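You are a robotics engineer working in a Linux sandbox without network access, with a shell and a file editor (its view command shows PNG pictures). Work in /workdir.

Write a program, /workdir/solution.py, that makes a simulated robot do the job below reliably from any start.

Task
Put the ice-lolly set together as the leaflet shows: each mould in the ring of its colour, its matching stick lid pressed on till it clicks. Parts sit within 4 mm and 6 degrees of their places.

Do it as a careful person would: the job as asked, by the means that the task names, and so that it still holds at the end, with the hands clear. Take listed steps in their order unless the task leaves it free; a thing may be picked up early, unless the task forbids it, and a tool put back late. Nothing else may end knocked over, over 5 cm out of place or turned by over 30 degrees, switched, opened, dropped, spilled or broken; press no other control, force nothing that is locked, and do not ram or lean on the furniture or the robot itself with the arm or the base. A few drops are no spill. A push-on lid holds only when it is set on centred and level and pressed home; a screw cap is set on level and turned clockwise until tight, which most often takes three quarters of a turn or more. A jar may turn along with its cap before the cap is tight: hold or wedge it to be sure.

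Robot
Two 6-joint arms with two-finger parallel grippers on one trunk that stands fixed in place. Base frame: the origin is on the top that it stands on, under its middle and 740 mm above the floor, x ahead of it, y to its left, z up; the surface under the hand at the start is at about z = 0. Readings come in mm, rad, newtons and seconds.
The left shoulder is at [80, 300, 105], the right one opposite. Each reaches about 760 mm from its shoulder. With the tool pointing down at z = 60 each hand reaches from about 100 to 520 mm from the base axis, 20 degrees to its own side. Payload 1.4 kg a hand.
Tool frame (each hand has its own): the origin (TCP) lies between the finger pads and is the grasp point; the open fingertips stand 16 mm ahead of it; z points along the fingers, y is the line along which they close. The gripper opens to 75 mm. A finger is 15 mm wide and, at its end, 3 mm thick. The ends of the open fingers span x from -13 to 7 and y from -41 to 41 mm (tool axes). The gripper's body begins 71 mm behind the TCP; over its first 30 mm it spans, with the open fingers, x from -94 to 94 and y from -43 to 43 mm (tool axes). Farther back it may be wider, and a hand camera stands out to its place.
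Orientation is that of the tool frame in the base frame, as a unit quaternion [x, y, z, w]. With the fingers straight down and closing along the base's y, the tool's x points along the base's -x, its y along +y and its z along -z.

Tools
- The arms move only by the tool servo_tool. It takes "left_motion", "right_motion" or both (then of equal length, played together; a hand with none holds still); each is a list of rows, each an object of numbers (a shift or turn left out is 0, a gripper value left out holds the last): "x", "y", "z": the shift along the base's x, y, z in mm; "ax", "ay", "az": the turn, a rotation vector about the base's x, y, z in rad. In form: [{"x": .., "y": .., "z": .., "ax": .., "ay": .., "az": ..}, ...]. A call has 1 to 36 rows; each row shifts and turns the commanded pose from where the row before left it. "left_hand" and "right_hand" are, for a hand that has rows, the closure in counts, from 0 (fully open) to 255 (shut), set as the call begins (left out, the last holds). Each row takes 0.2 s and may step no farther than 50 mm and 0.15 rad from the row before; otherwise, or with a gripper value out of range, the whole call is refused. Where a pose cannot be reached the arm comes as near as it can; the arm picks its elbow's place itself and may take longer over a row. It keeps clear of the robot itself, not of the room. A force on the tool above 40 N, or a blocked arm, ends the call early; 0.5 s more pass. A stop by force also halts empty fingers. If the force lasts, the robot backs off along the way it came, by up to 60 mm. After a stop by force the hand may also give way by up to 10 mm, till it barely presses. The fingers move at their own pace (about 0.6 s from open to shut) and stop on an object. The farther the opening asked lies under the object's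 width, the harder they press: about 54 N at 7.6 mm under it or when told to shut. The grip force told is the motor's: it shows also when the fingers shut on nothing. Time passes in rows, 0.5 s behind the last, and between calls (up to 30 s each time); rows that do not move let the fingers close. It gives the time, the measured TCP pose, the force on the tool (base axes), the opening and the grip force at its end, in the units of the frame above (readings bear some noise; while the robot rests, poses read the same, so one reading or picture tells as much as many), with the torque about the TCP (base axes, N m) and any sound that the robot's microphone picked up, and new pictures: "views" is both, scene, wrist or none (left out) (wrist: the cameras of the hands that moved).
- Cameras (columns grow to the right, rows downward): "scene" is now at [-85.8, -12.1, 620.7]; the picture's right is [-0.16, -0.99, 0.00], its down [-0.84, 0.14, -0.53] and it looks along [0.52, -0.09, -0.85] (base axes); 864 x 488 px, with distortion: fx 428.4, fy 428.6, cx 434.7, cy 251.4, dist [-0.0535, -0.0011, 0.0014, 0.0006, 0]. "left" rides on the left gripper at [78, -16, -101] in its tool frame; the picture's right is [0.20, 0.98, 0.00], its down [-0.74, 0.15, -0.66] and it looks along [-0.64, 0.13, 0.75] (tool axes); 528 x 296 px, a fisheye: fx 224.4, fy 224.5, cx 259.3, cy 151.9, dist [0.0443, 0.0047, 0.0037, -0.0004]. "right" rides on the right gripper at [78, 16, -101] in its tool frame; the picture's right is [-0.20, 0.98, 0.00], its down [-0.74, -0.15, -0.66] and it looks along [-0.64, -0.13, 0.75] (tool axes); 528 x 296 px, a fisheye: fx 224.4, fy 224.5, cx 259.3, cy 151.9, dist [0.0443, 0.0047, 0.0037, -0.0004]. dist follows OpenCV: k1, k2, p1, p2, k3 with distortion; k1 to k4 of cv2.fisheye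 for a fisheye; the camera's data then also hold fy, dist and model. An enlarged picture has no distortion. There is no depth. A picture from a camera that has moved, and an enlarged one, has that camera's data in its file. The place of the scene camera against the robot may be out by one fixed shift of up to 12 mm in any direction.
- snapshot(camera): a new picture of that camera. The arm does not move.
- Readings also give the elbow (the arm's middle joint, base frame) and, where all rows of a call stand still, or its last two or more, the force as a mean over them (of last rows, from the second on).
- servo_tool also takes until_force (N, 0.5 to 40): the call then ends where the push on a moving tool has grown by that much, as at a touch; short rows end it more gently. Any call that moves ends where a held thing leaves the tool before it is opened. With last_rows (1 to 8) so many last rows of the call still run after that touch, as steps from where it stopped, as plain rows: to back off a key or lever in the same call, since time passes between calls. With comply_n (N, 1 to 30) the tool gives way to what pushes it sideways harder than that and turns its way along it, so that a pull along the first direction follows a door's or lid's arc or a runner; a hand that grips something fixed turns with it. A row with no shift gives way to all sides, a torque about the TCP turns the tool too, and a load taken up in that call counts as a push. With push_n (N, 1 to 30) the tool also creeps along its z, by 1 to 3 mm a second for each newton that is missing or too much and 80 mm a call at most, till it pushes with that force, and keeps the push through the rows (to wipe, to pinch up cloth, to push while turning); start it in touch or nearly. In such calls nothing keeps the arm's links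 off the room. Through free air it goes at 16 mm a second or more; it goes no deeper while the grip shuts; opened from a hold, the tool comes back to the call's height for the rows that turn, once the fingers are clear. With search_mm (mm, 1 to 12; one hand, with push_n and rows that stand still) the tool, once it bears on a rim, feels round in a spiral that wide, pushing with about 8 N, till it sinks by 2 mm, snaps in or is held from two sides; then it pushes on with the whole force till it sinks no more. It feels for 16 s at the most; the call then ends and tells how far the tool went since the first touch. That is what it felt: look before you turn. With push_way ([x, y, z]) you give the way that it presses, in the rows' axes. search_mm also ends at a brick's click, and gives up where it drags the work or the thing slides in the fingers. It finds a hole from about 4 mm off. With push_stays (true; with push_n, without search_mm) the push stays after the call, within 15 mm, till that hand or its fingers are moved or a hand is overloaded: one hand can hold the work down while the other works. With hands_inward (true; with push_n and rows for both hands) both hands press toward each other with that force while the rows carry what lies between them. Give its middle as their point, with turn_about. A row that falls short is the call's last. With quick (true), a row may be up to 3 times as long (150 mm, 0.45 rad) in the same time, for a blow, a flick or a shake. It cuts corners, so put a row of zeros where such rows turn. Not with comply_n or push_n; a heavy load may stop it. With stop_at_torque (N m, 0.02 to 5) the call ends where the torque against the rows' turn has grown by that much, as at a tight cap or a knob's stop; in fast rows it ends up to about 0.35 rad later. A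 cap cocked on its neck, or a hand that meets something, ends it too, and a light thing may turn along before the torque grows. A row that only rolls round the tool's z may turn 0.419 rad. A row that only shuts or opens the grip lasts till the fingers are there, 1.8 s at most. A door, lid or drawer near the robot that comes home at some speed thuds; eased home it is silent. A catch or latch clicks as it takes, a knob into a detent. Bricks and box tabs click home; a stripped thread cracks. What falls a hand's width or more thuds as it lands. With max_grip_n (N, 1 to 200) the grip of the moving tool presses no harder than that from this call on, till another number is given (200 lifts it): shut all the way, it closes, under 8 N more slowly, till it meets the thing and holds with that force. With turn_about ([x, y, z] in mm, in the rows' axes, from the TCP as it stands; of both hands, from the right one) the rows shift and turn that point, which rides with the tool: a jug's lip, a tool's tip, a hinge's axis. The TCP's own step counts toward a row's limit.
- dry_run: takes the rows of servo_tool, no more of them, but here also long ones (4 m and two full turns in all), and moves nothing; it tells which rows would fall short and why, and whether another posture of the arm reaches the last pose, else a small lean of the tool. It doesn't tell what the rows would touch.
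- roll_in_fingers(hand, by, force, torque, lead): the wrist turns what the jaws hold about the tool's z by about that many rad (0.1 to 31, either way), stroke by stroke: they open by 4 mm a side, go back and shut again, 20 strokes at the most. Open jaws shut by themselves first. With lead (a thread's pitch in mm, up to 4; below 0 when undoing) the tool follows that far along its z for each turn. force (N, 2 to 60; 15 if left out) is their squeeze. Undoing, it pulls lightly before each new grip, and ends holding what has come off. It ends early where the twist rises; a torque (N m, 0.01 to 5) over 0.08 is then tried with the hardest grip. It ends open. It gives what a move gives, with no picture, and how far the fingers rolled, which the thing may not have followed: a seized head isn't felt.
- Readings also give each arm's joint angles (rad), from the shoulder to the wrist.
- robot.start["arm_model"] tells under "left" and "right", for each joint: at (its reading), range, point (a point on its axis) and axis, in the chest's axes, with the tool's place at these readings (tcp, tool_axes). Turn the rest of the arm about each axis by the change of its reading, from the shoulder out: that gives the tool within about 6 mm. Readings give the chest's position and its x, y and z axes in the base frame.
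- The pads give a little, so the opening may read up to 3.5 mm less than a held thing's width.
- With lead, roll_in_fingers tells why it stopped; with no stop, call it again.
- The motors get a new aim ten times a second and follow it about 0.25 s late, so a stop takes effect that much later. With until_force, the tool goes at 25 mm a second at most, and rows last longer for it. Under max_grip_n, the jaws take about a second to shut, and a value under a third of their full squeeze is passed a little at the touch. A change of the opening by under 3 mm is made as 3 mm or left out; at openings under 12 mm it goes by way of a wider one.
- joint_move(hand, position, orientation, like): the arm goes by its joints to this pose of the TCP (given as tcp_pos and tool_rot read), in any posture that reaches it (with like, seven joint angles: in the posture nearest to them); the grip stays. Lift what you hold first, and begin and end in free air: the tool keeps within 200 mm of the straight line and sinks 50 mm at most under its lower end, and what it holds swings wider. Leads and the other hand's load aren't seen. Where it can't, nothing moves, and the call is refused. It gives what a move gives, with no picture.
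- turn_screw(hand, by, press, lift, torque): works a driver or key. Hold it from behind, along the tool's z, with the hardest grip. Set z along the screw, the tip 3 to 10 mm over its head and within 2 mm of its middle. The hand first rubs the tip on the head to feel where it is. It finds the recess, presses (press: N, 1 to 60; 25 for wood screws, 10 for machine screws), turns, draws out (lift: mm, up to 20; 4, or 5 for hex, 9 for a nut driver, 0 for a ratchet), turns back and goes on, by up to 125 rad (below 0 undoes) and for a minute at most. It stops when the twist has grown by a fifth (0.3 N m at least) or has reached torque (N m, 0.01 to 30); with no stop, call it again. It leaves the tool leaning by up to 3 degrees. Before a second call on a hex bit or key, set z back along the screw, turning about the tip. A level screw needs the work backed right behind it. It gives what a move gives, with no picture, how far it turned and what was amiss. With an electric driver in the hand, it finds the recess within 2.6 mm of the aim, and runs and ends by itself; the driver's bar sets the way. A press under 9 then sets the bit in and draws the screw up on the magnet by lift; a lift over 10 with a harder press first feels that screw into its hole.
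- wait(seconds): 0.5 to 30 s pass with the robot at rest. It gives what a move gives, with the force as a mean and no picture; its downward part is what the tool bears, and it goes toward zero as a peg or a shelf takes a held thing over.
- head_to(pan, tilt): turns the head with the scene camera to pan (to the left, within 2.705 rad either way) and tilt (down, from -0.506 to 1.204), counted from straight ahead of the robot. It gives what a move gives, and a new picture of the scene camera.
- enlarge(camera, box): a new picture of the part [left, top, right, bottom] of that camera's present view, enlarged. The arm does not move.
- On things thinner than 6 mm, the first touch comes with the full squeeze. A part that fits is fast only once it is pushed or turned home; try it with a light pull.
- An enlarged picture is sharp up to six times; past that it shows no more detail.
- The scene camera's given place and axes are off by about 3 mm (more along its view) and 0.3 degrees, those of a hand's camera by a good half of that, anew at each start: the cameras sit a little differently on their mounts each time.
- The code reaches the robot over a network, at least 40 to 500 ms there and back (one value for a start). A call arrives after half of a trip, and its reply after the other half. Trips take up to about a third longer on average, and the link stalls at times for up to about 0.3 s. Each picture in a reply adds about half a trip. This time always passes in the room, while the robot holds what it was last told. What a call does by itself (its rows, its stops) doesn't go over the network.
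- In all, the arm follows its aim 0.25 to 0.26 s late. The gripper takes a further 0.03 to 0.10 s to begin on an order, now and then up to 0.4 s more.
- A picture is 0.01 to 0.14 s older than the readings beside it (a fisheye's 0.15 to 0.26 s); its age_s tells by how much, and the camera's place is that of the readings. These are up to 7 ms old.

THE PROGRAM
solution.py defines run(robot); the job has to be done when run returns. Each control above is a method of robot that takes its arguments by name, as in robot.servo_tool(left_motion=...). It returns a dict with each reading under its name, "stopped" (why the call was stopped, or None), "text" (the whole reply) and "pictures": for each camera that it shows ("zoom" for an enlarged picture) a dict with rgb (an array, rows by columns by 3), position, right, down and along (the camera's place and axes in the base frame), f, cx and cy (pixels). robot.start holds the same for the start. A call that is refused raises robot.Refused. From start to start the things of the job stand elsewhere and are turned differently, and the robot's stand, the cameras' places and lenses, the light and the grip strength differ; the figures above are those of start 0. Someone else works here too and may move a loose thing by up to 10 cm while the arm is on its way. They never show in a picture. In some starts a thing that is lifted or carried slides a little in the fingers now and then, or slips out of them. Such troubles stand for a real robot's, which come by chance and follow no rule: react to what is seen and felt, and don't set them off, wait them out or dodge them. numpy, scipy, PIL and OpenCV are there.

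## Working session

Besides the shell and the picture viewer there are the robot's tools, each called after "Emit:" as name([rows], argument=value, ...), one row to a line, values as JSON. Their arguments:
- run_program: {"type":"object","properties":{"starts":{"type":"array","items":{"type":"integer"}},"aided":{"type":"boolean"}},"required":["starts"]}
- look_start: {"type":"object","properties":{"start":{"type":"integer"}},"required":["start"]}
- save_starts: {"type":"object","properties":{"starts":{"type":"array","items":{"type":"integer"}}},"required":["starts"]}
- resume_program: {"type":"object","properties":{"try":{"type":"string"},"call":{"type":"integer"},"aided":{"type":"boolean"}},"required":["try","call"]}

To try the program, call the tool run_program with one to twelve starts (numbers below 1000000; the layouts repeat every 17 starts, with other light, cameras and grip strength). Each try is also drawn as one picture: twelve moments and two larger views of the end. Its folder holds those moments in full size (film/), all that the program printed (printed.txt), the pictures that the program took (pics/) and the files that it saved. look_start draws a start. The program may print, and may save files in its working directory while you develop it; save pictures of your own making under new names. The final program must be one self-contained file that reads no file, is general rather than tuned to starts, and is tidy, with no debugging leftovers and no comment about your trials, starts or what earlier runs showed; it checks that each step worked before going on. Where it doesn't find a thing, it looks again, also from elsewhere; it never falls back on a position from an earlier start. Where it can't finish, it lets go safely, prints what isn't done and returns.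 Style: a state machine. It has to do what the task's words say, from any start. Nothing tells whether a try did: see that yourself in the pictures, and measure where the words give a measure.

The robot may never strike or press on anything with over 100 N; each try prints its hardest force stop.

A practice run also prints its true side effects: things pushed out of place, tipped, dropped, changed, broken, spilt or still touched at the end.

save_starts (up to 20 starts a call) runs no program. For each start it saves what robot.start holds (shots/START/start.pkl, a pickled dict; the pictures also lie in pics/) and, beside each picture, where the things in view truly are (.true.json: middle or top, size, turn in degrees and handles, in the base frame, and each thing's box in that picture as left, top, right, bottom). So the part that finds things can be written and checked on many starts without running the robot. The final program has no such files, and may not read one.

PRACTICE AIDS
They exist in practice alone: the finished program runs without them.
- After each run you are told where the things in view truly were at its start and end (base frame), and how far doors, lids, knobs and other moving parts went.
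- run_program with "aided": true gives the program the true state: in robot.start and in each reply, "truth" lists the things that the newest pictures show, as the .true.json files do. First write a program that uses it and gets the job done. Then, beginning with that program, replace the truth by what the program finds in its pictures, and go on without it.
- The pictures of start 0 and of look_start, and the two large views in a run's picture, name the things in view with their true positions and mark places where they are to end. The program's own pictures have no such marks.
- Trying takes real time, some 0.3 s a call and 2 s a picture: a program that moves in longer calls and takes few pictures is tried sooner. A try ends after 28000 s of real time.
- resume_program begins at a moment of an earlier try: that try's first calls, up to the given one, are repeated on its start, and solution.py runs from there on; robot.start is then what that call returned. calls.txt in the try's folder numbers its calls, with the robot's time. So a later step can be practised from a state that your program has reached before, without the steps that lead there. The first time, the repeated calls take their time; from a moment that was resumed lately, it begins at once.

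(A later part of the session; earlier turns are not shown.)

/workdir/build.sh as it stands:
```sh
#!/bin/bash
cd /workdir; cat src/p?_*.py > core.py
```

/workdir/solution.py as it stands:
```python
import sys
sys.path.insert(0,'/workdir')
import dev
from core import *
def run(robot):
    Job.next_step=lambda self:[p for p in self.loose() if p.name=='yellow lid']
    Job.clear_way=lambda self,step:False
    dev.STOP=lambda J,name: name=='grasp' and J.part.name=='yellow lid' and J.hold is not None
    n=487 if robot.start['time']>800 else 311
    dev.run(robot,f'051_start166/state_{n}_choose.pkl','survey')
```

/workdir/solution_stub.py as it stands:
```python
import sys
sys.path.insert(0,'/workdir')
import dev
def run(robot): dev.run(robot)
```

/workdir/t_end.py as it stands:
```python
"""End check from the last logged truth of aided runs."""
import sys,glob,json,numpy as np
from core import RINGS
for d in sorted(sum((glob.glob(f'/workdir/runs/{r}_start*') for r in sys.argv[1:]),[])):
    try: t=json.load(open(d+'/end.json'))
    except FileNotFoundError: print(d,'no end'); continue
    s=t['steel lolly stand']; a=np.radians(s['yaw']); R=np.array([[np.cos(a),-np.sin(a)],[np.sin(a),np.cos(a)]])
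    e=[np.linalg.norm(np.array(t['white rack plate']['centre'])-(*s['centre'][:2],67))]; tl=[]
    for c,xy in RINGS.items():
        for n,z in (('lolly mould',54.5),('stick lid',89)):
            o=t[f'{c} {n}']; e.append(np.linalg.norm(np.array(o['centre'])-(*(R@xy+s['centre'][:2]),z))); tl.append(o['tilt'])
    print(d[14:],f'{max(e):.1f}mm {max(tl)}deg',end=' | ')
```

```bash
cd /workdir && for s in 163 164; do awk '/^> carry plate/{c++} c>=1{print} /^!! seat_plate/{exit}' runs/051_start$s/log.txt | sed 's/np.float64//g; s/  */ /g' | cut -c1-200; echo; done; grep -l "!! seat_plate" runs/04[1-5]_start*/log.txt | wc -l; ls runs/04[1-5]_start*/log.txt | wc -l; grep -l "seat_plate" runs/04[04]_start*/printed.txt | wc -l
```

```text
> carry plate call 75
 #76 t239.6 r sweep 36 off [-3.8 -4.6 -5.8] 2.4d F [0.2, -0.1, -1.1] gap 9.4
 #77 t243.3 r sweep 14 off [1. 0.5 0.4] 0.5d F [-0.6, -0.3, -1.0] gap 9.4
 fit21 learn right doubt 10 miss -1.0 marks +2 q [ 0.5 0.2 1.6 0.9 -0.4 -0.9] err [-0.3 -0. 1. 3.7 -0. -2.2] [20.7 4.2 -1.3]
 fit22 measure_hold[0] plate at [380. -76.9 89.3] t0.3 moved [-0.9 -0.8 -0.5] 0.3d n=673 share=0.73 | vs truth [ 2. 3.1 -0.7] t1
> seat_plate plate call 79
 #80 t246.3 r bring 4 off [-1. -1.6 -2.7] 0.7d F [1.6, 0.3, 0.2] gap 9.4
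 #81 t247.5 r settle 2 off [-0.6 -1.4 -2.1] 0.6d F [-0.4, 0.5, -2.0] gap 9.4
 #82 t248.8 r settle 2 off [0.6 0.2 0.3] 0.1d F [-0.4, 0.6, -1.4] gap 9.4
 fit23 seat_plate plate at [379.6 -78. 82.5] t0.4 moved [-0.9 -1.6 1.2] 0.6d n=817 share=0.88 | vs truth [ 0.6 -0. 0.5] t1
 #84 t250.8 r bring 3 off [1.1 2.2 2.4] 0.8d F [-1.3, -0.6, -1.5] gap 9.4
 #85 t252.1 r settle 2 off [ 1.6 -0.2 1.1] 0.4d F [1.3, 0.9, -1.3] gap 9.4
 #86 t253.3 r settle 2 off [-1.2 0.2 -0.3] 0.2d F [1.7, 1.3, -0.2] gap 9.4
 fit24 seat_plate plate at [378.3 -76.9 80.1] t0.3 moved [-1.2 -2.2 0.6] 0.7d n=813 share=0.88 | vs truth [0.3 0.1 0.1] t0
 #88 t255.3 r bring 3 off [-0.9 0.1 -0.4] 0.3d F [-2.1, -0.9, -1.9] gap 9.4
 fit25 seat_plate plate at [379.5 -76. 81.3] t0.1 moved [-0.6 -1.9 1.3] 0.7d n=814 share=0.88 | vs truth [0.5 0. 0.3] t0
 #90 t258.4 r bring 9 {'until_force': 14} off [-0. 1.2 8. ] 0.6d F [-1.5, -0.6, -0.4] gap 9.4 ** stopped in row 8 (right hand): the force on the tool changed by as much as was asked; the commanded pos
!! seat_plate Trouble('the plate did not go down into its place')

> carry plate call 48
 #49 t146.7 r sweep 36 off [-2.2 -3.4 0.9] 2.0d F [0.6, 1.3, -0.3] gap 9.3
 #50 t150.7 r sweep 17 off [-0.8 -4. -0.3] 1.6d F [0.4, 0.2, -0.6] gap 9.3
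 fit14 learn right doubt 10 miss -1.0 marks +1 q [ 0.7 -0.1 2. 1. -0.6 -1.1] err [ 0.3 -0.3 -0.2 -0.8 0.9 0.4] [-3.4 0.6 -3.7]
 #drift [-0.6 0.1 0.2]
 fit15 measure_hold[0] plate at [243. -77.7 89.7] t1.1 moved [0.4 0. 0.7] 0.3d n=722 share=0.69 | vs truth [ 1. -0.7 -0.3] t2
> seat_plate plate call 52
 #53 t152.9 r bring 4 off [ 1.1 -2.6 -0.9] 1.1d F [-0.7, 0.2, -2.4] gap 9.3
 #54 t153.9 r settle 2 off [-0.7 -0.9 -0.3] 0.6d F [-0.6, -1.0, -1.2] gap 9.3
 fit16 seat_plate plate at [239.3 -74. 80.4] t0.9 moved [-0.5 0.5 -0.2] 0.6d n=699 share=0.93 | vs truth [ 0.3 -0. 0.4] t1
 #56 t155.3 r bring 3 off [-0.6 -0.8 -0.6] 0.4d F [0.5, 0.1, -0.9] gap 9.3
 fit17 seat_plate plate at [238.7 -72.7 80.9] t0.2 moved [-1.6 1.9 0.3] 0.6d n=710 share=0.93 | vs truth [ 0.7 -0.7 -0.1] t0
 #58 t156.8 r bring 3 off [-0.6 -0.5 0.2] 0.1d F [0.4, 0.3, -1.2] gap 9.3
 fit18 seat_plate plate at [239.7 -74.3 80.6] t0.2 moved [-1.6 1.3 -0.3] 0.6d n=707 share=0.93 | vs truth [ 0.7 -0.3 0.6] t0
 #60 t158.8 r bring 8 {'until_force': 14} off [-0.2 0.4 12.3] 0.5d F [-0.9, -0.6, -2.4] gap 9.3 ** stopped in row 5 (right hand): the force on the tool changed by as much as was asked; the commanded p
!! seat_plate Trouble('the plate did not go down into its place')

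4
40
2
```

```bash
cd /workdir && ./build.sh && awk 'length>120' core.py; cp core.py keep/v4.py; cp solution_stub.py solution.py
```

```text
(no output)
```

Emit:
run_program(starts=[170,171,172,173,175,176,177,178,179,182,183,184], aided=true)

```text
start 170: the program ran to its end; ended at 1077 s after 550 calls; force stops 0; side effects: none; picture: runs/054_start170/film.png
truly, at the start (base frame, mm): steel lolly stand middle [353.0, -59.0, 34.0], turned 92.0 degrees; white rack plate middle [246.0, -367.0, 25.0], turned -111.0 degrees; green lolly mould middle [490.0, 233.0, 51.0], turned -99.0 degrees; purple lolly mould middle [415.0, 225.0, 51.0], turned -90.0 degrees; orange lolly mould middle [503.0, 124.0, 51.0], turned 50.0 degrees; yellow lolly mould middle [131.0, 140.0, 19.0], turned 90.0 degrees; red lolly mould middle [245.0, 219.0, 51.0], turned 163.0 degrees; blue lolly mould middle [498.0, 307.0, 51.0], turned -89.0 degrees; blue stick lid middle [526.0, -132.0, 24.0], turned -152.0 degrees; yellow stick lid middle [555.0, -363.0, 24.0], turned -26.0 degrees; red stick lid middle [441.0, -552.0, 24.0], turned -120.0 degrees; orange stick lid middle [414.0, -301.0, 56.0], turned -85.0 degrees; green stick lid middle [421.0, -381.0, 56.0], turned -85.0 degrees; purple stick lid middle [429.0, -460.0, 56.0], turned -85.0 degrees; left mould board middle [375.0, 225.0, 22.0], turned -90.0 degrees; small teal t-shirt middle [369.0, 449.0, 43.0], its own corners (two of the hem, then the upper outer ends) [[363.0, 514.0, 5.0], [372.0, 456.0, 5.0], [263.0, 413.0, 5.0], [444.0, 502.0, 5.0]], the middle of its top edge [347.0, 403.0, 12.0], 16% lying open
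truly, at the end (base frame, mm): steel lolly stand middle [353.0, -59.0, 34.0], turned 92.0 degrees; white rack plate middle [353.0, -59.0, 67.0], turned 92.0 degrees; green lolly mould middle [401.0, -122.0, 55.0], turned -103.0 degrees; purple lolly mould middle [397.0, 7.0, 55.0], turned -123.0 degrees; orange lolly mould middle [308.0, -61.0, 55.0], turned -42.0 degrees; yellow lolly mould middle [304.0, 4.0, 55.0], turned -103.0 degrees; red lolly mould middle [310.0, -125.0, 55.0], turned -163.0 degrees; blue lolly mould middle [399.0, -58.0, 55.0], turned -137.0 degrees; blue stick lid middle [399.0, -58.0, 89.0], turned 179.0 degrees; yellow stick lid middle [304.0, 4.0, 89.0], turned -154.0 degrees; red stick lid middle [310.0, -125.0, 89.0], turned 103.0 degrees; orange stick lid middle [308.0, -61.0, 89.0], turned -34.0 degrees; green stick lid middle [401.0, -122.0, 89.0], turned -31.0 degrees; purple stick lid middle [397.0, 7.0, 89.0], turned -17.0 degrees
calls 550 undone 0 carries 19 troubles 1 real 754s cpu 70s

start 171: the program ran to its end; ended at 1038 s after 523 calls; force stops 0; side effects: none; picture: runs/054_start171/film.png
truly, at the start (base frame, mm): steel lolly stand middle [345.0, -80.0, 34.0], turned -90.0 degrees; white rack plate middle [214.0, -420.0, 25.0], turned 96.0 degrees; green lolly mould middle [313.0, 87.0, 51.0], turned -12.0 degrees; purple lolly mould middle [415.0, 225.0, 51.0], turned -90.0 degrees; orange lolly mould middle [415.0, 145.0, 51.0], turned -90.0 degrees; yellow lolly mould middle [266.0, 187.0, 51.0], turned 157.0 degrees; red lolly mould middle [330.0, 225.0, 51.0], turned -90.0 degrees; blue lolly mould middle [497.0, 242.0, 51.0], turned 142.0 degrees; blue stick lid middle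 [524.0, -21.0, 24.0], turned 42.0 degrees; yellow stick lid middle [560.0, -406.0, 24.0], turned -38.0 degrees; red stick lid middle [497.0, -465.0, 56.0], turned -90.0 degrees; orange stick lid middle [550.0, -159.0, 24.0], turned -52.0 degrees; green stick lid middle [423.0, -470.0, 30.0], turned 162.0 degrees; purple stick lid middle [553.0, -535.0, 24.0], turned -2.0 degrees; left mould board middle [375.0, 225.0, 22.0], turned -90.0 degrees; small teal t-shirt middle [369.0, 449.0, 43.0], its own corners (two of the hem, then the upper outer ends) [[363.0, 514.0, 5.0], [372.0, 456.0, 5.0], [263.0, 413.0, 5.0], [444.0, 502.0, 5.0]], the middle of its top edge [347.0, 403.0, 12.0], 16% lying open
truly, at the end (base frame, mm): steel lolly stand middle [345.0, -80.0, 34.0], turned -90.0 degrees; white rack plate middle [346.0, -80.0, 67.0], turned -90.0 degrees; green lolly mould middle [300.0, -16.0, 55.0], turned -35.0 degrees; purple lolly mould middle [301.0, -143.0, 55.0], turned -138.0 degrees; orange lolly mould middle [391.0, -80.0, 55.0], turned -105.0 degrees; yellow lolly mould middle [391.0, -144.0, 55.0], turned 137.0 degrees; red lolly mould middle [392.0, -16.0, 55.0], turned 177.0 degrees; blue lolly mould middle [300.0, -79.0, 55.0], turned 105.0 degrees; blue stick lid middle [300.0, -79.0, 89.0], turned 125.0 degrees; yellow stick lid middle [391.0, -144.0, 89.0], turned -110.0 degrees; red stick lid middle [392.0, -16.0, 89.0], turned -16.0 degrees; orange stick lid middle [391.0, -80.0, 89.0], turned 158.0 degrees; green stick lid middle [300.0, -16.0, 89.0], turned 16.0 degrees; purple stick lid middle [301.0, -143.0, 89.0], turned -5.0 degrees
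calls 523 undone 0 carries 18 troubles 1 real 753s cpu 68s

start 172: the program ran to its end; ended at 995 s after 484 calls; force stops 0; side effects: none; picture: runs/054_start172/film.png
truly, at the start (base frame, mm): steel lolly stand middle [299.0, -79.0, 34.0], turned 76.0 degrees; white rack plate middle [255.0, -432.0, 25.0], turned 83.0 degrees; green lolly mould middle [528.0, 210.0, 51.0], turned -115.0 degrees; purple lolly mould middle [415.0, 225.0, 51.0], turned -90.0 degrees; orange lolly mould middle [511.0, 135.0, 51.0], turned -95.0 degrees; yellow lolly mould middle [266.0, 303.0, 51.0], turned 177.0 degrees; red lolly mould middle [245.0, 218.0, 51.0], turned 81.0 degrees; blue lolly mould middle [330.0, 145.0, 51.0], turned -90.0 degrees; blue stick lid middle [554.0, -152.0, 17.0], turned -128.0 degrees; yellow stick lid middle [494.0, -377.0, 56.0], turned -90.0 degrees; red stick lid middle [552.0, -438.0, 24.0], turned -24.0 degrees; orange stick lid middle [488.0, -110.0, 24.0], turned -173.0 degrees; green stick lid middle [419.0, -378.0, 56.0], turned -90.0 degrees; purple stick lid middle [467.0, -536.0, 24.0], turned -24.0 degrees; left mould board middle [375.0, 225.0, 22.0], turned -90.0 degrees; small teal t-shirt middle [369.0, 449.0, 43.0], its own corners (two of the hem, then the upper outer ends) [[363.0, 514.0, 5.0], [372.0, 456.0, 5.0], [263.0, 413.0, 5.0], [444.0, 502.0, 5.0]], the middle of its top edge [347.0, 403.0, 12.0], 16% lying open
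truly, at the end (base frame, mm): steel lolly stand middle [299.0, -79.0, 34.0], turned 76.0 degrees; white rack plate middle [299.0, -78.0, 67.0], turned 77.0 degrees; green lolly mould middle [330.0, -152.0, 55.0], turned 178.0 degrees; purple lolly mould middle [359.0, -27.0, 55.0], turned -125.0 degrees; orange lolly mould middle [255.0, -68.0, 55.0], turned 151.0 degrees; yellow lolly mould middle [270.0, -6.0, 55.0], turned 56.0 degrees; red lolly mould middle [239.0, -131.0, 55.0], turned -28.0 degrees; blue lolly mould middle [345.0, -88.0, 55.0], turned -126.0 degrees; blue stick lid middle [345.0, -88.0, 89.0], turned -14.0 degrees; yellow stick lid middle [270.0, -6.0, 89.0], turned -45.0 degrees; red stick lid middle [239.0, -131.0, 89.0], turned -92.0 degrees; orange stick lid middle [255.0, -68.0, 89.0], turned -148.0 degrees; green stick lid middle [330.0, -152.0, 89.0], turned -45.0 degrees; purple stick lid middle [359.0, -27.0, 89.0], turned -150.0 degrees
calls 484 undone 0 carries 17 troubles 1 real 749s cpu 92s

start 173: the program ran to its end; ended at 913 s after 473 calls; force stops 0; side effects: none; picture: runs/054_start173/film.png
truly, at the start (base frame, mm): steel lolly stand middle [351.0, -1.0, 34.0], turned 169.0 degrees; white rack plate middle [204.0, -303.0, 25.0], turned -90.0 degrees; green lolly mould middle [451.0, 339.0, 51.0], turned -43.0 degrees; purple lolly mould middle [456.0, 230.0, 51.0], turned 78.0 degrees; orange lolly mould middle [419.0, 161.0, 51.0], turned -140.0 degrees; yellow lolly mould middle [189.0, 376.0, 51.0], turned 124.0 degrees; red lolly mould middle [175.0, 234.0, 51.0], turned -69.0 degrees; blue lolly mould middle [280.0, 195.0, 51.0], turned -90.0 degrees; blue stick lid middle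 [445.0, -156.0, 24.0], turned 114.0 degrees; yellow stick lid middle [573.0, -418.0, 24.0], turned -109.0 degrees; red stick lid middle [404.0, -399.0, 56.0], turned -100.0 degrees; orange stick lid middle [357.0, -229.0, 56.0], turned -100.0 degrees; green stick lid middle [343.0, -308.0, 56.0], turned -100.0 degrees; purple stick lid middle [330.0, -386.0, 56.0], turned -100.0 degrees; right mould board middle [297.0, -300.0, 32.0], turned -100.0 degrees; left mould board middle [325.0, 275.0, 22.0], turned -90.0 degrees
truly, at the end (base frame, mm): steel lolly stand middle [351.0, -1.0, 34.0], turned 169.0 degrees; white rack plate middle [352.0, -1.0, 67.0], turned 169.0 degrees; green lolly mould middle [424.0, 31.0, 55.0], turned -79.0 degrees; purple lolly mould middle [297.0, 56.0, 55.0], turned 32.0 degrees; orange lolly mould middle [344.0, -46.0, 55.0], turned -174.0 degrees; yellow lolly mould middle [282.0, -34.0, 55.0], turned -23.0 degrees; red lolly mould middle [406.0, -58.0, 55.0], turned -179.0 degrees; blue lolly mould middle [360.0, 44.0, 55.0], turned -157.0 degrees; blue stick lid middle [360.0, 44.0, 89.0], turned 177.0 degrees; yellow stick lid middle [282.0, -34.0, 89.0], turned 93.0 degrees; red stick lid middle [406.0, -58.0, 89.0], turned -43.0 degrees; orange stick lid middle [344.0, -46.0, 89.0], turned -92.0 degrees; green stick lid middle [424.0, 31.0, 89.0], turned -2.0 degrees; purple stick lid middle [297.0, 56.0, 89.0], turned -67.0 degrees
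calls 473 undone 0 carries 16 troubles 0 real 652s cpu 55s

start 175: the program ran to its end; ended at 1052 s after 549 calls; force stops 0; side effects: none; picture: runs/054_start175/film.png
truly, at the start (base frame, mm): steel lolly stand middle [373.0, -196.0, 34.0], turned 173.0 degrees; white rack plate middle [242.0, -512.0, 25.0], turned 167.0 degrees; green lolly mould middle [415.0, 205.0, 51.0], turned -90.0 degrees; purple lolly mould middle [415.0, 125.0, 51.0], turned -90.0 degrees; orange lolly mould middle [428.0, -88.0, 23.0], turned -16.0 degrees; yellow lolly mould middle [238.0, 176.0, 51.0], turned -16.0 degrees; red lolly mould middle [206.0, 91.0, 43.0], turned 131.0 degrees; blue lolly mould middle [481.0, 103.0, 51.0], turned -148.0 degrees; blue stick lid middle [497.0, -405.0, 56.0], turned -90.0 degrees; yellow stick lid middle [497.0, -485.0, 56.0], turned -90.0 degrees; red stick lid middle [545.0, -653.0, 24.0], turned -96.0 degrees; orange stick lid middle [514.0, -221.0, 17.0], turned -157.0 degrees; green stick lid middle [422.0, -485.0, 56.0], turned -90.0 degrees; purple stick lid middle [414.0, -651.0, 24.0], turned -130.0 degrees; small teal t-shirt middle [369.0, 349.0, 42.0], its own corners (two of the hem, then the upper outer ends) [[363.0, 414.0, 5.0], [372.0, 356.0, 5.0], [263.0, 313.0, 5.0], [444.0, 402.0, 5.0]], the middle of its top edge [347.0, 303.0, 12.0], 17% lying open; washing basket middle [355.0, 355.0, 45.0], turned 180.0 degrees
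truly, at the end (base frame, mm): steel lolly stand middle [373.0, -196.0, 34.0], turned 173.0 degrees; white rack plate middle [374.0, -195.0, 67.0], turned 173.0 degrees; green lolly mould middle [442.0, -157.0, 55.0], turned -127.0 degrees; purple lolly mould middle [315.0, -143.0, 55.0], turned -129.0 degrees; orange lolly mould middle [368.0, -242.0, 55.0], turned 5.0 degrees; yellow lolly mould middle [305.0, -235.0, 55.0], turned -51.0 degrees; red lolly mould middle [432.0, -249.0, 55.0], turned 77.0 degrees; blue lolly mould middle [380.0, -149.0, 55.0], turned 143.0 degrees; blue stick lid middle [380.0, -149.0, 89.0], turned -55.0 degrees; yellow stick lid middle [305.0, -235.0, 89.0], turned -82.0 degrees; red stick lid middle [432.0, -249.0, 89.0], turned 164.0 degrees; orange stick lid middle [368.0, -242.0, 89.0], turned -137.0 degrees; green stick lid middle [442.0, -157.0, 89.0], turned -27.0 degrees; purple stick lid middle [315.0, -143.0, 89.0], turned 178.0 degrees
calls 549 undone 0 carries 19 troubles 1 real 720s cpu 62s

start 176: the program ran to its end; ended at 1219 s after 525 calls; force stops 0; side effects: none; picture: runs/054_start176/film.png
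truly, at the start (base frame, mm): steel lolly stand middle [329.0, 45.0, 34.0], turned -26.0 degrees; white rack plate middle [269.0, -388.0, 25.0], turned -80.0 degrees; green lolly mould middle [483.0, 336.0, 51.0], turned -59.0 degrees; purple lolly mould middle [415.0, 325.0, 51.0], turned -90.0 degrees; orange lolly mould middle [515.0, 208.0, 51.0], turned 155.0 degrees; yellow lolly mould middle [257.0, 266.0, 51.0], turned 123.0 degrees; red lolly mould middle [265.0, 419.0, 51.0], turned -145.0 degrees; blue lolly mould middle [330.0, 245.0, 51.0], turned -90.0 degrees; blue stick lid middle [555.0, -106.0, 24.0], turned 81.0 degrees; yellow stick lid middle [482.0, -294.0, 56.0], turned -91.0 degrees; red stick lid middle [414.0, -521.0, 24.0], turned 132.0 degrees; orange stick lid middle [517.0, 31.0, 24.0], turned 2.0 degrees; green stick lid middle [407.0, -293.0, 56.0], turned -91.0 degrees; purple stick lid middle [404.0, -487.0, 24.0], turned -109.0 degrees; right mould board middle [360.0, -292.0, 32.0], turned -91.0 degrees; left mould board middle [375.0, 325.0, 22.0], turned -90.0 degrees
truly, at the end (base frame, mm): steel lolly stand middle [329.0, 45.0, 34.0], turned -26.0 degrees; white rack plate middle [329.0, 46.0, 67.0], turned -26.0 degrees; green lolly mould middle [251.0, 33.0, 55.0], turned -120.0 degrees; purple lolly mould middle [366.0, -24.0, 55.0], turned -128.0 degrees; orange lolly mould middle [349.0, 88.0, 55.0], turned -180.0 degrees; yellow lolly mould middle [408.0, 60.0, 55.0], turned 50.0 degrees; red lolly mould middle [291.0, 115.0, 55.0], turned 91.0 degrees; blue lolly mould middle [309.0, 3.0, 55.0], turned -100.0 degrees; blue stick lid middle [309.0, 3.0, 89.0], turned 7.0 degrees; yellow stick lid middle [408.0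, 60.0, 89.0], turned -40.0 degrees; red stick lid middle [291.0, 115.0, 89.0], turned -175.0 degrees; orange stick lid middle [349.0, 88.0, 89.0], turned -156.0 degrees; green stick lid middle [251.0, 33.0, 89.0], turned -29.0 degrees; purple stick lid middle [366.0, -24.0, 89.0], turned -132.0 degrees
calls 525 undone 0 carries 17 troubles 1 real 791s cpu 67s

start 177: the program ran to its end; ended at 1100 s after 602 calls; force stops 0; side effects: none; picture: runs/054_start177/film.png
truly, at the start (base frame, mm): steel lolly stand middle [295.0, 58.0, 34.0], turned -11.0 degrees; white rack plate middle [278.0, -221.0, 25.0], turned -174.0 degrees; green lolly mould middle [497.0, 408.0, 51.0], turned -141.0 degrees; purple lolly mould middle [485.0, 296.0, 51.0], turned -28.0 degrees; orange lolly mould middle [504.0, 50.0, 43.0], turned 59.0 degrees; yellow lolly mould middle [240.0, 381.0, 51.0], turned 180.0 degrees; red lolly mould middle [246.0, 281.0, 51.0], turned -113.0 degrees; blue lolly mould middle [330.0, 245.0, 51.0], turned -90.0 degrees; blue stick lid middle [463.0, -30.0, 24.0], turned -107.0 degrees; yellow stick lid middle [476.0, -446.0, 24.0], turned -8.0 degrees; red stick lid middle [318.0, -420.0, 32.0], turned -128.0 degrees; orange stick lid middle [439.0, -208.0, 56.0], turned -89.0 degrees; green stick lid middle [440.0, -288.0, 56.0], turned -89.0 degrees; purple stick lid middle [606.0, -534.0, 24.0], turned 64.0 degrees; left mould board middle [375.0, 325.0, 22.0], turned -90.0 degrees; right mould board middle [393.0, -288.0, 32.0], turned -89.0 degrees
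truly, at the end (base frame, mm): steel lolly stand middle [295.0, 58.0, 34.0], turned -11.0 degrees; white rack plate middle [295.0, 57.0, 67.0], turned -11.0 degrees; green lolly mould middle [224.0, 24.0, 55.0], turned 154.0 degrees; purple lolly mould middle [349.0, 0.0, 55.0], turned -78.0 degrees; orange lolly mould middle [305.0, 103.0, 55.0], turned 126.0 degrees; yellow lolly mould middle [366.0, 90.0, 55.0], turned -176.0 degrees; red lolly mould middle [242.0, 114.0, 55.0], turned -173.0 degrees; blue lolly mould middle [285.0, 13.0, 55.0], turned -88.0 degrees; blue stick lid middle [285.0, 13.0, 89.0], turned -174.0 degrees; yellow stick lid middle [366.0, 90.0, 89.0], turned -165.0 degrees; red stick lid middle [242.0, 114.0, 89.0], turned -121.0 degrees; orange stick lid middle [305.0, 103.0, 89.0], turned -34.0 degrees; green stick lid middle [224.0, 24.0, 89.0], turned -26.0 degrees; purple stick lid middle [349.0, 0.0, 89.0], turned -35.0 degrees
calls 602 undone 0 carries 18 troubles 6 real 809s cpu 76s

start 178: the program ran to its end; ended at 1125 s after 566 calls; force stops 0; side effects: none; picture: runs/054_start178/film.png
truly, at the start (base frame, mm): steel lolly stand middle [361.0, 7.0, 34.0], turned 179.0 degrees; white rack plate middle [265.0, -237.0, 25.0], turned -93.0 degrees; green lolly mould middle [415.0, 405.0, 51.0], turned -90.0 degrees; purple lolly mould middle [511.0, 402.0, 51.0], turned 68.0 degrees; orange lolly mould middle [395.0, 186.0, 51.0], turned -150.0 degrees; yellow lolly mould middle [330.0, 405.0, 51.0], turned -90.0 degrees; red lolly mould middle [258.0, 380.0, 51.0], turned 118.0 degrees; blue lolly mould middle [619.0, 269.0, 18.0], turned -100.0 degrees; blue stick lid middle [543.0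, -129.0, 24.0], turned -30.0 degrees; yellow stick lid middle [497.0, -285.0, 56.0], turned -90.0 degrees; red stick lid middle [376.0, -439.0, 24.0], turned -102.0 degrees; orange stick lid middle [450.0, -129.0, 24.0], turned 52.0 degrees; green stick lid middle [494.0, -485.0, 24.0], turned -83.0 degrees; purple stick lid middle [422.0, -365.0, 56.0], turned -90.0 degrees; left mould board middle [375.0, 325.0, 22.0], turned -90.0 degrees; right mould board middle [375.0, -285.0, 32.0], turned -90.0 degrees
truly, at the end (base frame, mm): steel lolly stand middle [361.0, 7.0, 34.0], turned 179.0 degrees; white rack plate middle [361.0, 7.0, 67.0], turned 178.0 degrees; green lolly mould middle [427.0, 51.0, 55.0], turned -134.0 degrees; purple lolly mould middle [298.0, 55.0, 55.0], turned -1.0 degrees; orange lolly mould middle [359.0, -40.0, 55.0], turned -175.0 degrees; yellow lolly mould middle [297.0, -37.0, 55.0], turned -136.0 degrees; red lolly mould middle [425.0, -41.0, 55.0], turned 133.0 degrees; blue lolly mould middle [362.0, 52.0, 55.0], turned 143.0 degrees; blue stick lid middle [362.0, 52.0, 89.0], turned 151.0 degrees; yellow stick lid middle [297.0, -37.0, 89.0], turned -45.0 degrees; red stick lid middle [425.0, -41.0, 89.0], turned -131.0 degrees; orange stick lid middle [359.0, -40.0, 89.0], turned -136.0 degrees; green stick lid middle [427.0, 51.0, 89.0], turned 21.0 degrees; purple stick lid middle [298.0, 55.0, 89.0], turned -10.0 degrees
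calls 566 undone 0 carries 21 troubles 1 real 794s cpu 69s

start 179: the program ran to its end; ended at 1254 s after 602 calls; force stops 0; side effects: none; picture: runs/054_start179/film.png
truly, at the start (base frame, mm): steel lolly stand middle [303.0, -173.0, 34.0], turned -151.0 degrees; white rack plate middle [226.0, -482.0, 25.0], turned -87.0 degrees; green lolly mould middle [447.0, 206.0, 51.0], turned 13.0 degrees; purple lolly mould middle [499.0, 131.0, 51.0], turned 0.0 degrees; orange lolly mould middle [483.0, 19.0, 51.0], turned 164.0 degrees; yellow lolly mould middle [217.0, 218.0, 51.0], turned 111.0 degrees; red lolly mould middle [209.0, 74.0, 51.0], turned -18.0 degrees; blue lolly mould middle [301.0, 40.0, 51.0], turned -90.0 degrees; blue stick lid middle [471.0, -386.0, 56.0], turned -79.0 degrees; yellow stick lid middle [517.0, -624.0, 23.0], turned 0.0 degrees; red stick lid middle [501.0, -543.0, 56.0], turned -79.0 degrees; orange stick lid middle [352.0, -418.0, 32.0], turned -98.0 degrees; green stick lid middle [412.0, -478.0, 56.0], turned -79.0 degrees; purple stick lid middle [324.0, -690.0, 24.0], turned -30.0 degrees; small teal t-shirt middle [369.0, 349.0, 42.0], its own corners (two of the hem, then the upper outer ends) [[363.0, 414.0, 5.0], [372.0, 356.0, 5.0], [263.0, 313.0, 5.0], [444.0, 402.0, 5.0]], the middle of its top edge [347.0, 303.0, 12.0], 17% lying open; washing basket middle [355.0, 355.0, 45.0], turned 180.0 degrees
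truly, at the end (base frame, mm): steel lolly stand middle [303.0, -173.0, 34.0], turned -151.0 degrees; white rack plate middle [303.0, -173.0, 67.0], turned -151.0 degrees; green lolly mould middle [336.0, -102.0, 55.0], turned -26.0 degrees; purple lolly mould middle [225.0, -165.0, 55.0], turned -49.0 degrees; orange lolly mould middle [327.0, -213.0, 55.0], turned 126.0 degrees; yellow lolly mould middle [269.0, -244.0, 55.0], turned 7.0 degrees; red lolly mould middle [382.0, -182.0, 55.0], turned -65.0 degrees; blue lolly mould middle [282.0, -134.0, 55.0], turned -106.0 degrees; blue stick lid middle [282.0, -134.0, 89.0], turned -19.0 degrees; yellow stick lid middle [269.0, -244.0, 89.0], turned 151.0 degrees; red stick lid middle [382.0, -182.0, 89.0], turned -31.0 degrees; orange stick lid middle [327.0, -213.0, 89.0], turned -174.0 degrees; green stick lid middle [336.0, -102.0, 89.0], turned -3.0 degrees; purple stick lid middle [225.0, -165.0, 89.0], turned -57.0 degrees
calls 602 undone 0 carries 20 troubles 4 real 876s cpu 77s

start 182: the program ran to its end; ended at 1309 s after 645 calls; force stops 0; side effects: none; picture: runs/054_start182/film.png
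truly, at the start (base frame, mm): steel lolly stand middle [345.0, -80.0, 34.0], turned -90.0 degrees; white rack plate middle [256.0, -379.0, 25.0], turned 84.0 degrees; green lolly mould middle [415.0, 305.0, 51.0], turned -90.0 degrees; purple lolly mould middle [518.0, 199.0, 51.0], turned 50.0 degrees; orange lolly mould middle [492.0, 67.0, 43.0], turned 174.0 degrees; yellow lolly mould middle [269.0, 308.0, 51.0], turned 119.0 degrees; red lolly mould middle [265.0, 199.0, 51.0], turned -87.0 degrees; blue lolly mould middle [330.0, 145.0, 51.0], turned -90.0 degrees; blue stick lid middle [437.0, -198.0, 24.0], turned 158.0 degrees; yellow stick lid middle [255.0, -610.0, 24.0], turned -100.0 degrees; red stick lid middle [704.0, -522.0, 24.0], turned -65.0 degrees; orange stick lid middle [490.0, -110.0, 24.0], turned -109.0 degrees; green stick lid middle [384.0, -629.0, 24.0], turned 145.0 degrees; purple stick lid middle [422.0, -465.0, 56.0], turned -90.0 degrees; left mould board middle [375.0, 225.0, 22.0], turned -90.0 degrees; right mould board middle [375.0, -385.0, 32.0], turned -90.0 degrees
truly, at the end (base frame, mm): steel lolly stand middle [345.0, -80.0, 34.0], turned -90.0 degrees; white rack plate middle [346.0, -81.0, 67.0], turned -90.0 degrees; green lolly mould middle [301.0, -17.0, 55.0], turned 171.0 degrees; purple lolly mould middle [300.0, -145.0, 55.0], turned 50.0 degrees; orange lolly mould middle [392.0, -80.0, 55.0], turned 151.0 degrees; yellow lolly mould middle [391.0, -146.0, 55.0], turned 15.0 degrees; red lolly mould middle [392.0, -17.0, 55.0], turned -67.0 degrees; blue lolly mould middle [301.0, -81.0, 55.0], turned -104.0 degrees; blue stick lid middle [301.0, -81.0, 89.0], turned -34.0 degrees; yellow stick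 lid middle [391.0, -146.0, 89.0], turned 46.0 degrees; red stick lid middle [392.0, -17.0, 89.0], turned -38.0 degrees; orange stick lid middle [392.0, -80.0, 89.0], turned -137.0 degrees; green stick lid middle [301.0, -17.0, 89.0], turned -179.0 degrees; purple stick lid middle [300.0, -145.0, 89.0], turned -49.0 degrees
calls 645 undone 0 carries 23 troubles 3 real 910s cpu 101s

start 183: the program ran to its end; ended at 1262 s after 576 calls; force stops 0; side effects: none; picture: runs/054_start183/film.png
truly, at the start (base frame, mm): steel lolly stand middle [326.0, 43.0, 34.0], turned 178.0 degrees; white rack plate middle [235.0, -321.0, 25.0], turned -99.0 degrees; green lolly mould middle [468.0, 426.0, 51.0], turned 84.0 degrees; purple lolly mould middle [489.0, 337.0, 51.0], turned -72.0 degrees; orange lolly mould middle [499.0, 78.0, 43.0], turned -37.0 degrees; yellow lolly mould middle [276.0, 425.0, 51.0], turned 176.0 degrees; red lolly mould middle [254.0, 342.0, 51.0], turned -24.0 degrees; blue lolly mould middle [315.0, 136.0, 25.0], turned 127.0 degrees; blue stick lid middle [498.0, -104.0, 24.0], turned -131.0 degrees; yellow stick lid middle [418.0, -324.0, 32.0], turned -131.0 degrees; red stick lid middle [493.0, -397.0, 56.0], turned -94.0 degrees; orange stick lid middle [374.0, -185.0, 32.0], turned 92.0 degrees; green stick lid middle [357.0, -392.0, 32.0], turned -71.0 degrees; purple stick lid middle [418.0, -392.0, 56.0], turned -94.0 degrees; right mould board middle [377.0, -309.0, 32.0], turned -94.0 degrees; left mould board middle [375.0, 325.0, 22.0], turned -90.0 degrees
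truly, at the end (base frame, mm): steel lolly stand middle [326.0, 43.0, 34.0], turned 178.0 degrees; white rack plate middle [326.0, 43.0, 67.0], turned 179.0 degrees; green lolly mould middle [392.0, 87.0, 55.0], turned 43.0 degrees; purple lolly mould middle [263.0, 92.0, 55.0], turned -110.0 degrees; orange lolly mould middle [324.0, -3.0, 55.0], turned -38.0 degrees; yellow lolly mould middle [260.0, -1.0, 55.0], turned 42.0 degrees; red lolly mould middle [390.0, -4.0, 55.0], turned -114.0 degrees; blue lolly mould middle [328.0, 90.0, 55.0], turned 149.0 degrees; blue stick lid middle [328.0, 90.0, 89.0], turned 123.0 degrees; yellow stick lid middle [260.0, -1.0, 89.0], turned -79.0 degrees; red stick lid middle [390.0, -4.0, 89.0], turned -30.0 degrees; orange stick lid middle [324.0, -3.0, 89.0], turned 72.0 degrees; green stick lid middle [392.0, 87.0, 89.0], turned 140.0 degrees; purple stick lid middle [263.0, 92.0, 89.0], turned -112.0 degrees
calls 576 undone 0 carries 20 troubles 0 real 972s cpu 215s

start 184: the program ran to its end; ended at 1126 s after 571 calls; force stops 0; side effects: none; picture: runs/054_start184/film.png
truly, at the start (base frame, mm): steel lolly stand middle [270.0, -52.0, 34.0], turned -87.0 degrees; white rack plate middle [222.0, -385.0, 25.0], turned 99.0 degrees; green lolly mould middle [469.0, 308.0, 51.0], turned -39.0 degrees; purple lolly mould middle [458.0, 386.0, 51.0], turned -33.0 degrees; orange lolly mould middle [476.0, 109.0, 43.0], turned -160.0 degrees; yellow lolly mould middle [217.0, 326.0, 51.0], turned -152.0 degrees; red lolly mould middle [218.0, 243.0, 51.0], turned -179.0 degrees; blue lolly mould middle [427.0, 241.0, 51.0], turned -12.0 degrees; blue stick lid middle [450.0, 40.0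, 24.0], turned 53.0 degrees; yellow stick lid middle [476.0, -578.0, 24.0], turned 148.0 degrees; red stick lid middle [369.0, -540.0, 24.0], turned -107.0 degrees; orange stick lid middle [444.0, -160.0, 24.0], turned -161.0 degrees; green stick lid middle [372.0, -335.0, 56.0], turned -90.0 degrees; purple stick lid middle [372.0, -415.0, 56.0], turned -90.0 degrees; left mould board middle [325.0, 275.0, 22.0], turned -90.0 degrees; right mould board middle [325.0, -335.0, 32.0], turned -90.0 degrees
truly, at the end (base frame, mm): steel lolly stand middle [270.0, -52.0, 34.0], turned -87.0 degrees; white rack plate middle [271.0, -52.0, 67.0], turned -87.0 degrees; green lolly mould middle [221.0, 9.0, 55.0], turned -103.0 degrees; purple lolly mould middle [229.0, -118.0, 55.0], turned 172.0 degrees; orange lolly mould middle [318.0, -48.0, 55.0], turned -165.0 degrees; yellow lolly mould middle [319.0, -114.0, 55.0], turned -162.0 degrees; red lolly mould middle [314.0, 15.0, 55.0], turned 84.0 degrees; blue lolly mould middle [225.0, -55.0, 55.0], turned -134.0 degrees; blue stick lid middle [225.0, -55.0, 89.0], turned 134.0 degrees; yellow stick lid middle [319.0, -114.0, 89.0], turned -177.0 degrees; red stick lid middle [314.0, 15.0, 89.0], turned 10.0 degrees; orange stick lid middle [318.0, -48.0, 89.0], turned -147.0 degrees; green stick lid middle [221.0, 9.0, 89.0], turned -29.0 degrees; purple stick lid middle [229.0, -118.0, 89.0], turned 5.0 degrees
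calls 571 undone 0 carries 20 troubles 0 real 760s cpu 57s
```

```bash
cd /workdir && ls && ./build.sh && cmp core.py keep/v4.py && echo same && wc core.py
```

```text
__pycache__
bench.py
bench2.py
build.sh
cal1.pkl
cal1.py
cal2.py
cal3.py
cal4.pkl
cal4.py
cams.pkl
core.py
core_prev.py
dev.py
dv.py
e1.py
e2.py
e3.py
e_a.py
e_b.py
e_c.py
ed.py
exp.py
keep
lg.sh
lt.sh
mont.py
pics
runs
shots
solution.py
solution_stub.py
src
start0
sv.py
t1.py
t13.py
t13b.py
t13c.py
t13d.py
t13e.py
t_127.py
t_157.py
t_157b.py
t_a.py
t_b.py
t_b1.py
t_b2.py
t_b3.py
t_b4.py
t_begin.py
t_begin2.py
t_c.py
t_d.py
t_dbg.py
t_edge.py
t_end.py
t_furn.py
t_gap.py
t_guard.py
t_hook.py
t_lid.py
t_list.py
t_look.py
t_park.py
t_parts.py
t_ph2.py
t_ph3.py
t_ph4.py
t_phantom.py
t_pics.py
t_pinch.py
t_plan.py
t_press.py
t_rack.py
t_rake.py
t_rake2.py
t_ray.py
t_rel.py
t_rel2.py
t_roll.py
t_room.py
t_set.py
t_setfit.py
t_share.py
t_short.py
t_stand.py
t_stat.py
t_stop.py
t_wall.py
t_world.py
tau.py
tg.py
tl.py
tl2.py
tl3.py
tq.py
tw.py
v
x_yellow.py
same
  2620  16516 131857 core.py
```

```bash
cd /workdir && cat lt.sh lg.sh; python3 t_end.py 054
```

```text
#!/bin/bash
# lt.sh run start [width]: plans, troubles and results only (plain successes folded)
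python3 - $@ <<'P'
import sys,re
L=[l.rstrip() for l in open(f'/workdir/runs/{sys.argv[1]}_start{sys.argv[2]}/log.txt')]
w=int(sys.argv[3]) if len(sys.argv)>3 else 130; call=0; out=[]
for l in L:
    m=re.match(r'> \w+ .*call (\d+)',l)
    if m: call=m.group(1)
    if re.search(r'PLAN|ANCHOR|MOVED|^!!|VERIFIED|  rests|NOT CONF|found|Traceback|Error|^> (search|unload|take_back|let_go|inspect|roll)',l):
        l=re.sub(r' ways .*','',l).replace('np.float64',''); l=re.sub(r'(\d)\.\d*',r'\1',l); l=re.sub(r'\[ +','[',l); l=re.sub(r' +',' ',l).replace("Trouble(","").strip()
        if 'VERIFIED' in l and out and 'PLAN' in out[-1]:
            out[-1]='ok '+' '.join(out[-1].split()[2:4]); continue
        out.append(f'{call} {l}'[:w])
s='\n'.join(out); print(re.sub(r'(?m)^(ok .*)\n(?=ok )',r'\1; ',s))
P
#!/bin/bash
# lg.sh run start [width]: log without plain moves
grep -v "^   #[^*]*$" /workdir/runs/$1_start$2/log.txt | cut -c1-${3:-200}
054_start170 1.2mm 0deg | 054_start171 2.3mm 0deg | 054_start172 2.6mm 0deg | 054_start173 2.6mm 0deg | 054_start175 2.0mm 0deg | 054_start176 2.2mm 0deg | 054_start177 1.8mm 0deg | 054_start178 1.6mm 0deg | 054_start179 1.9mm 0deg | 054_start182 2.3mm 0deg | 054_start183 2.1mm 0deg | 054_start184 2.7mm 0deg | 
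```

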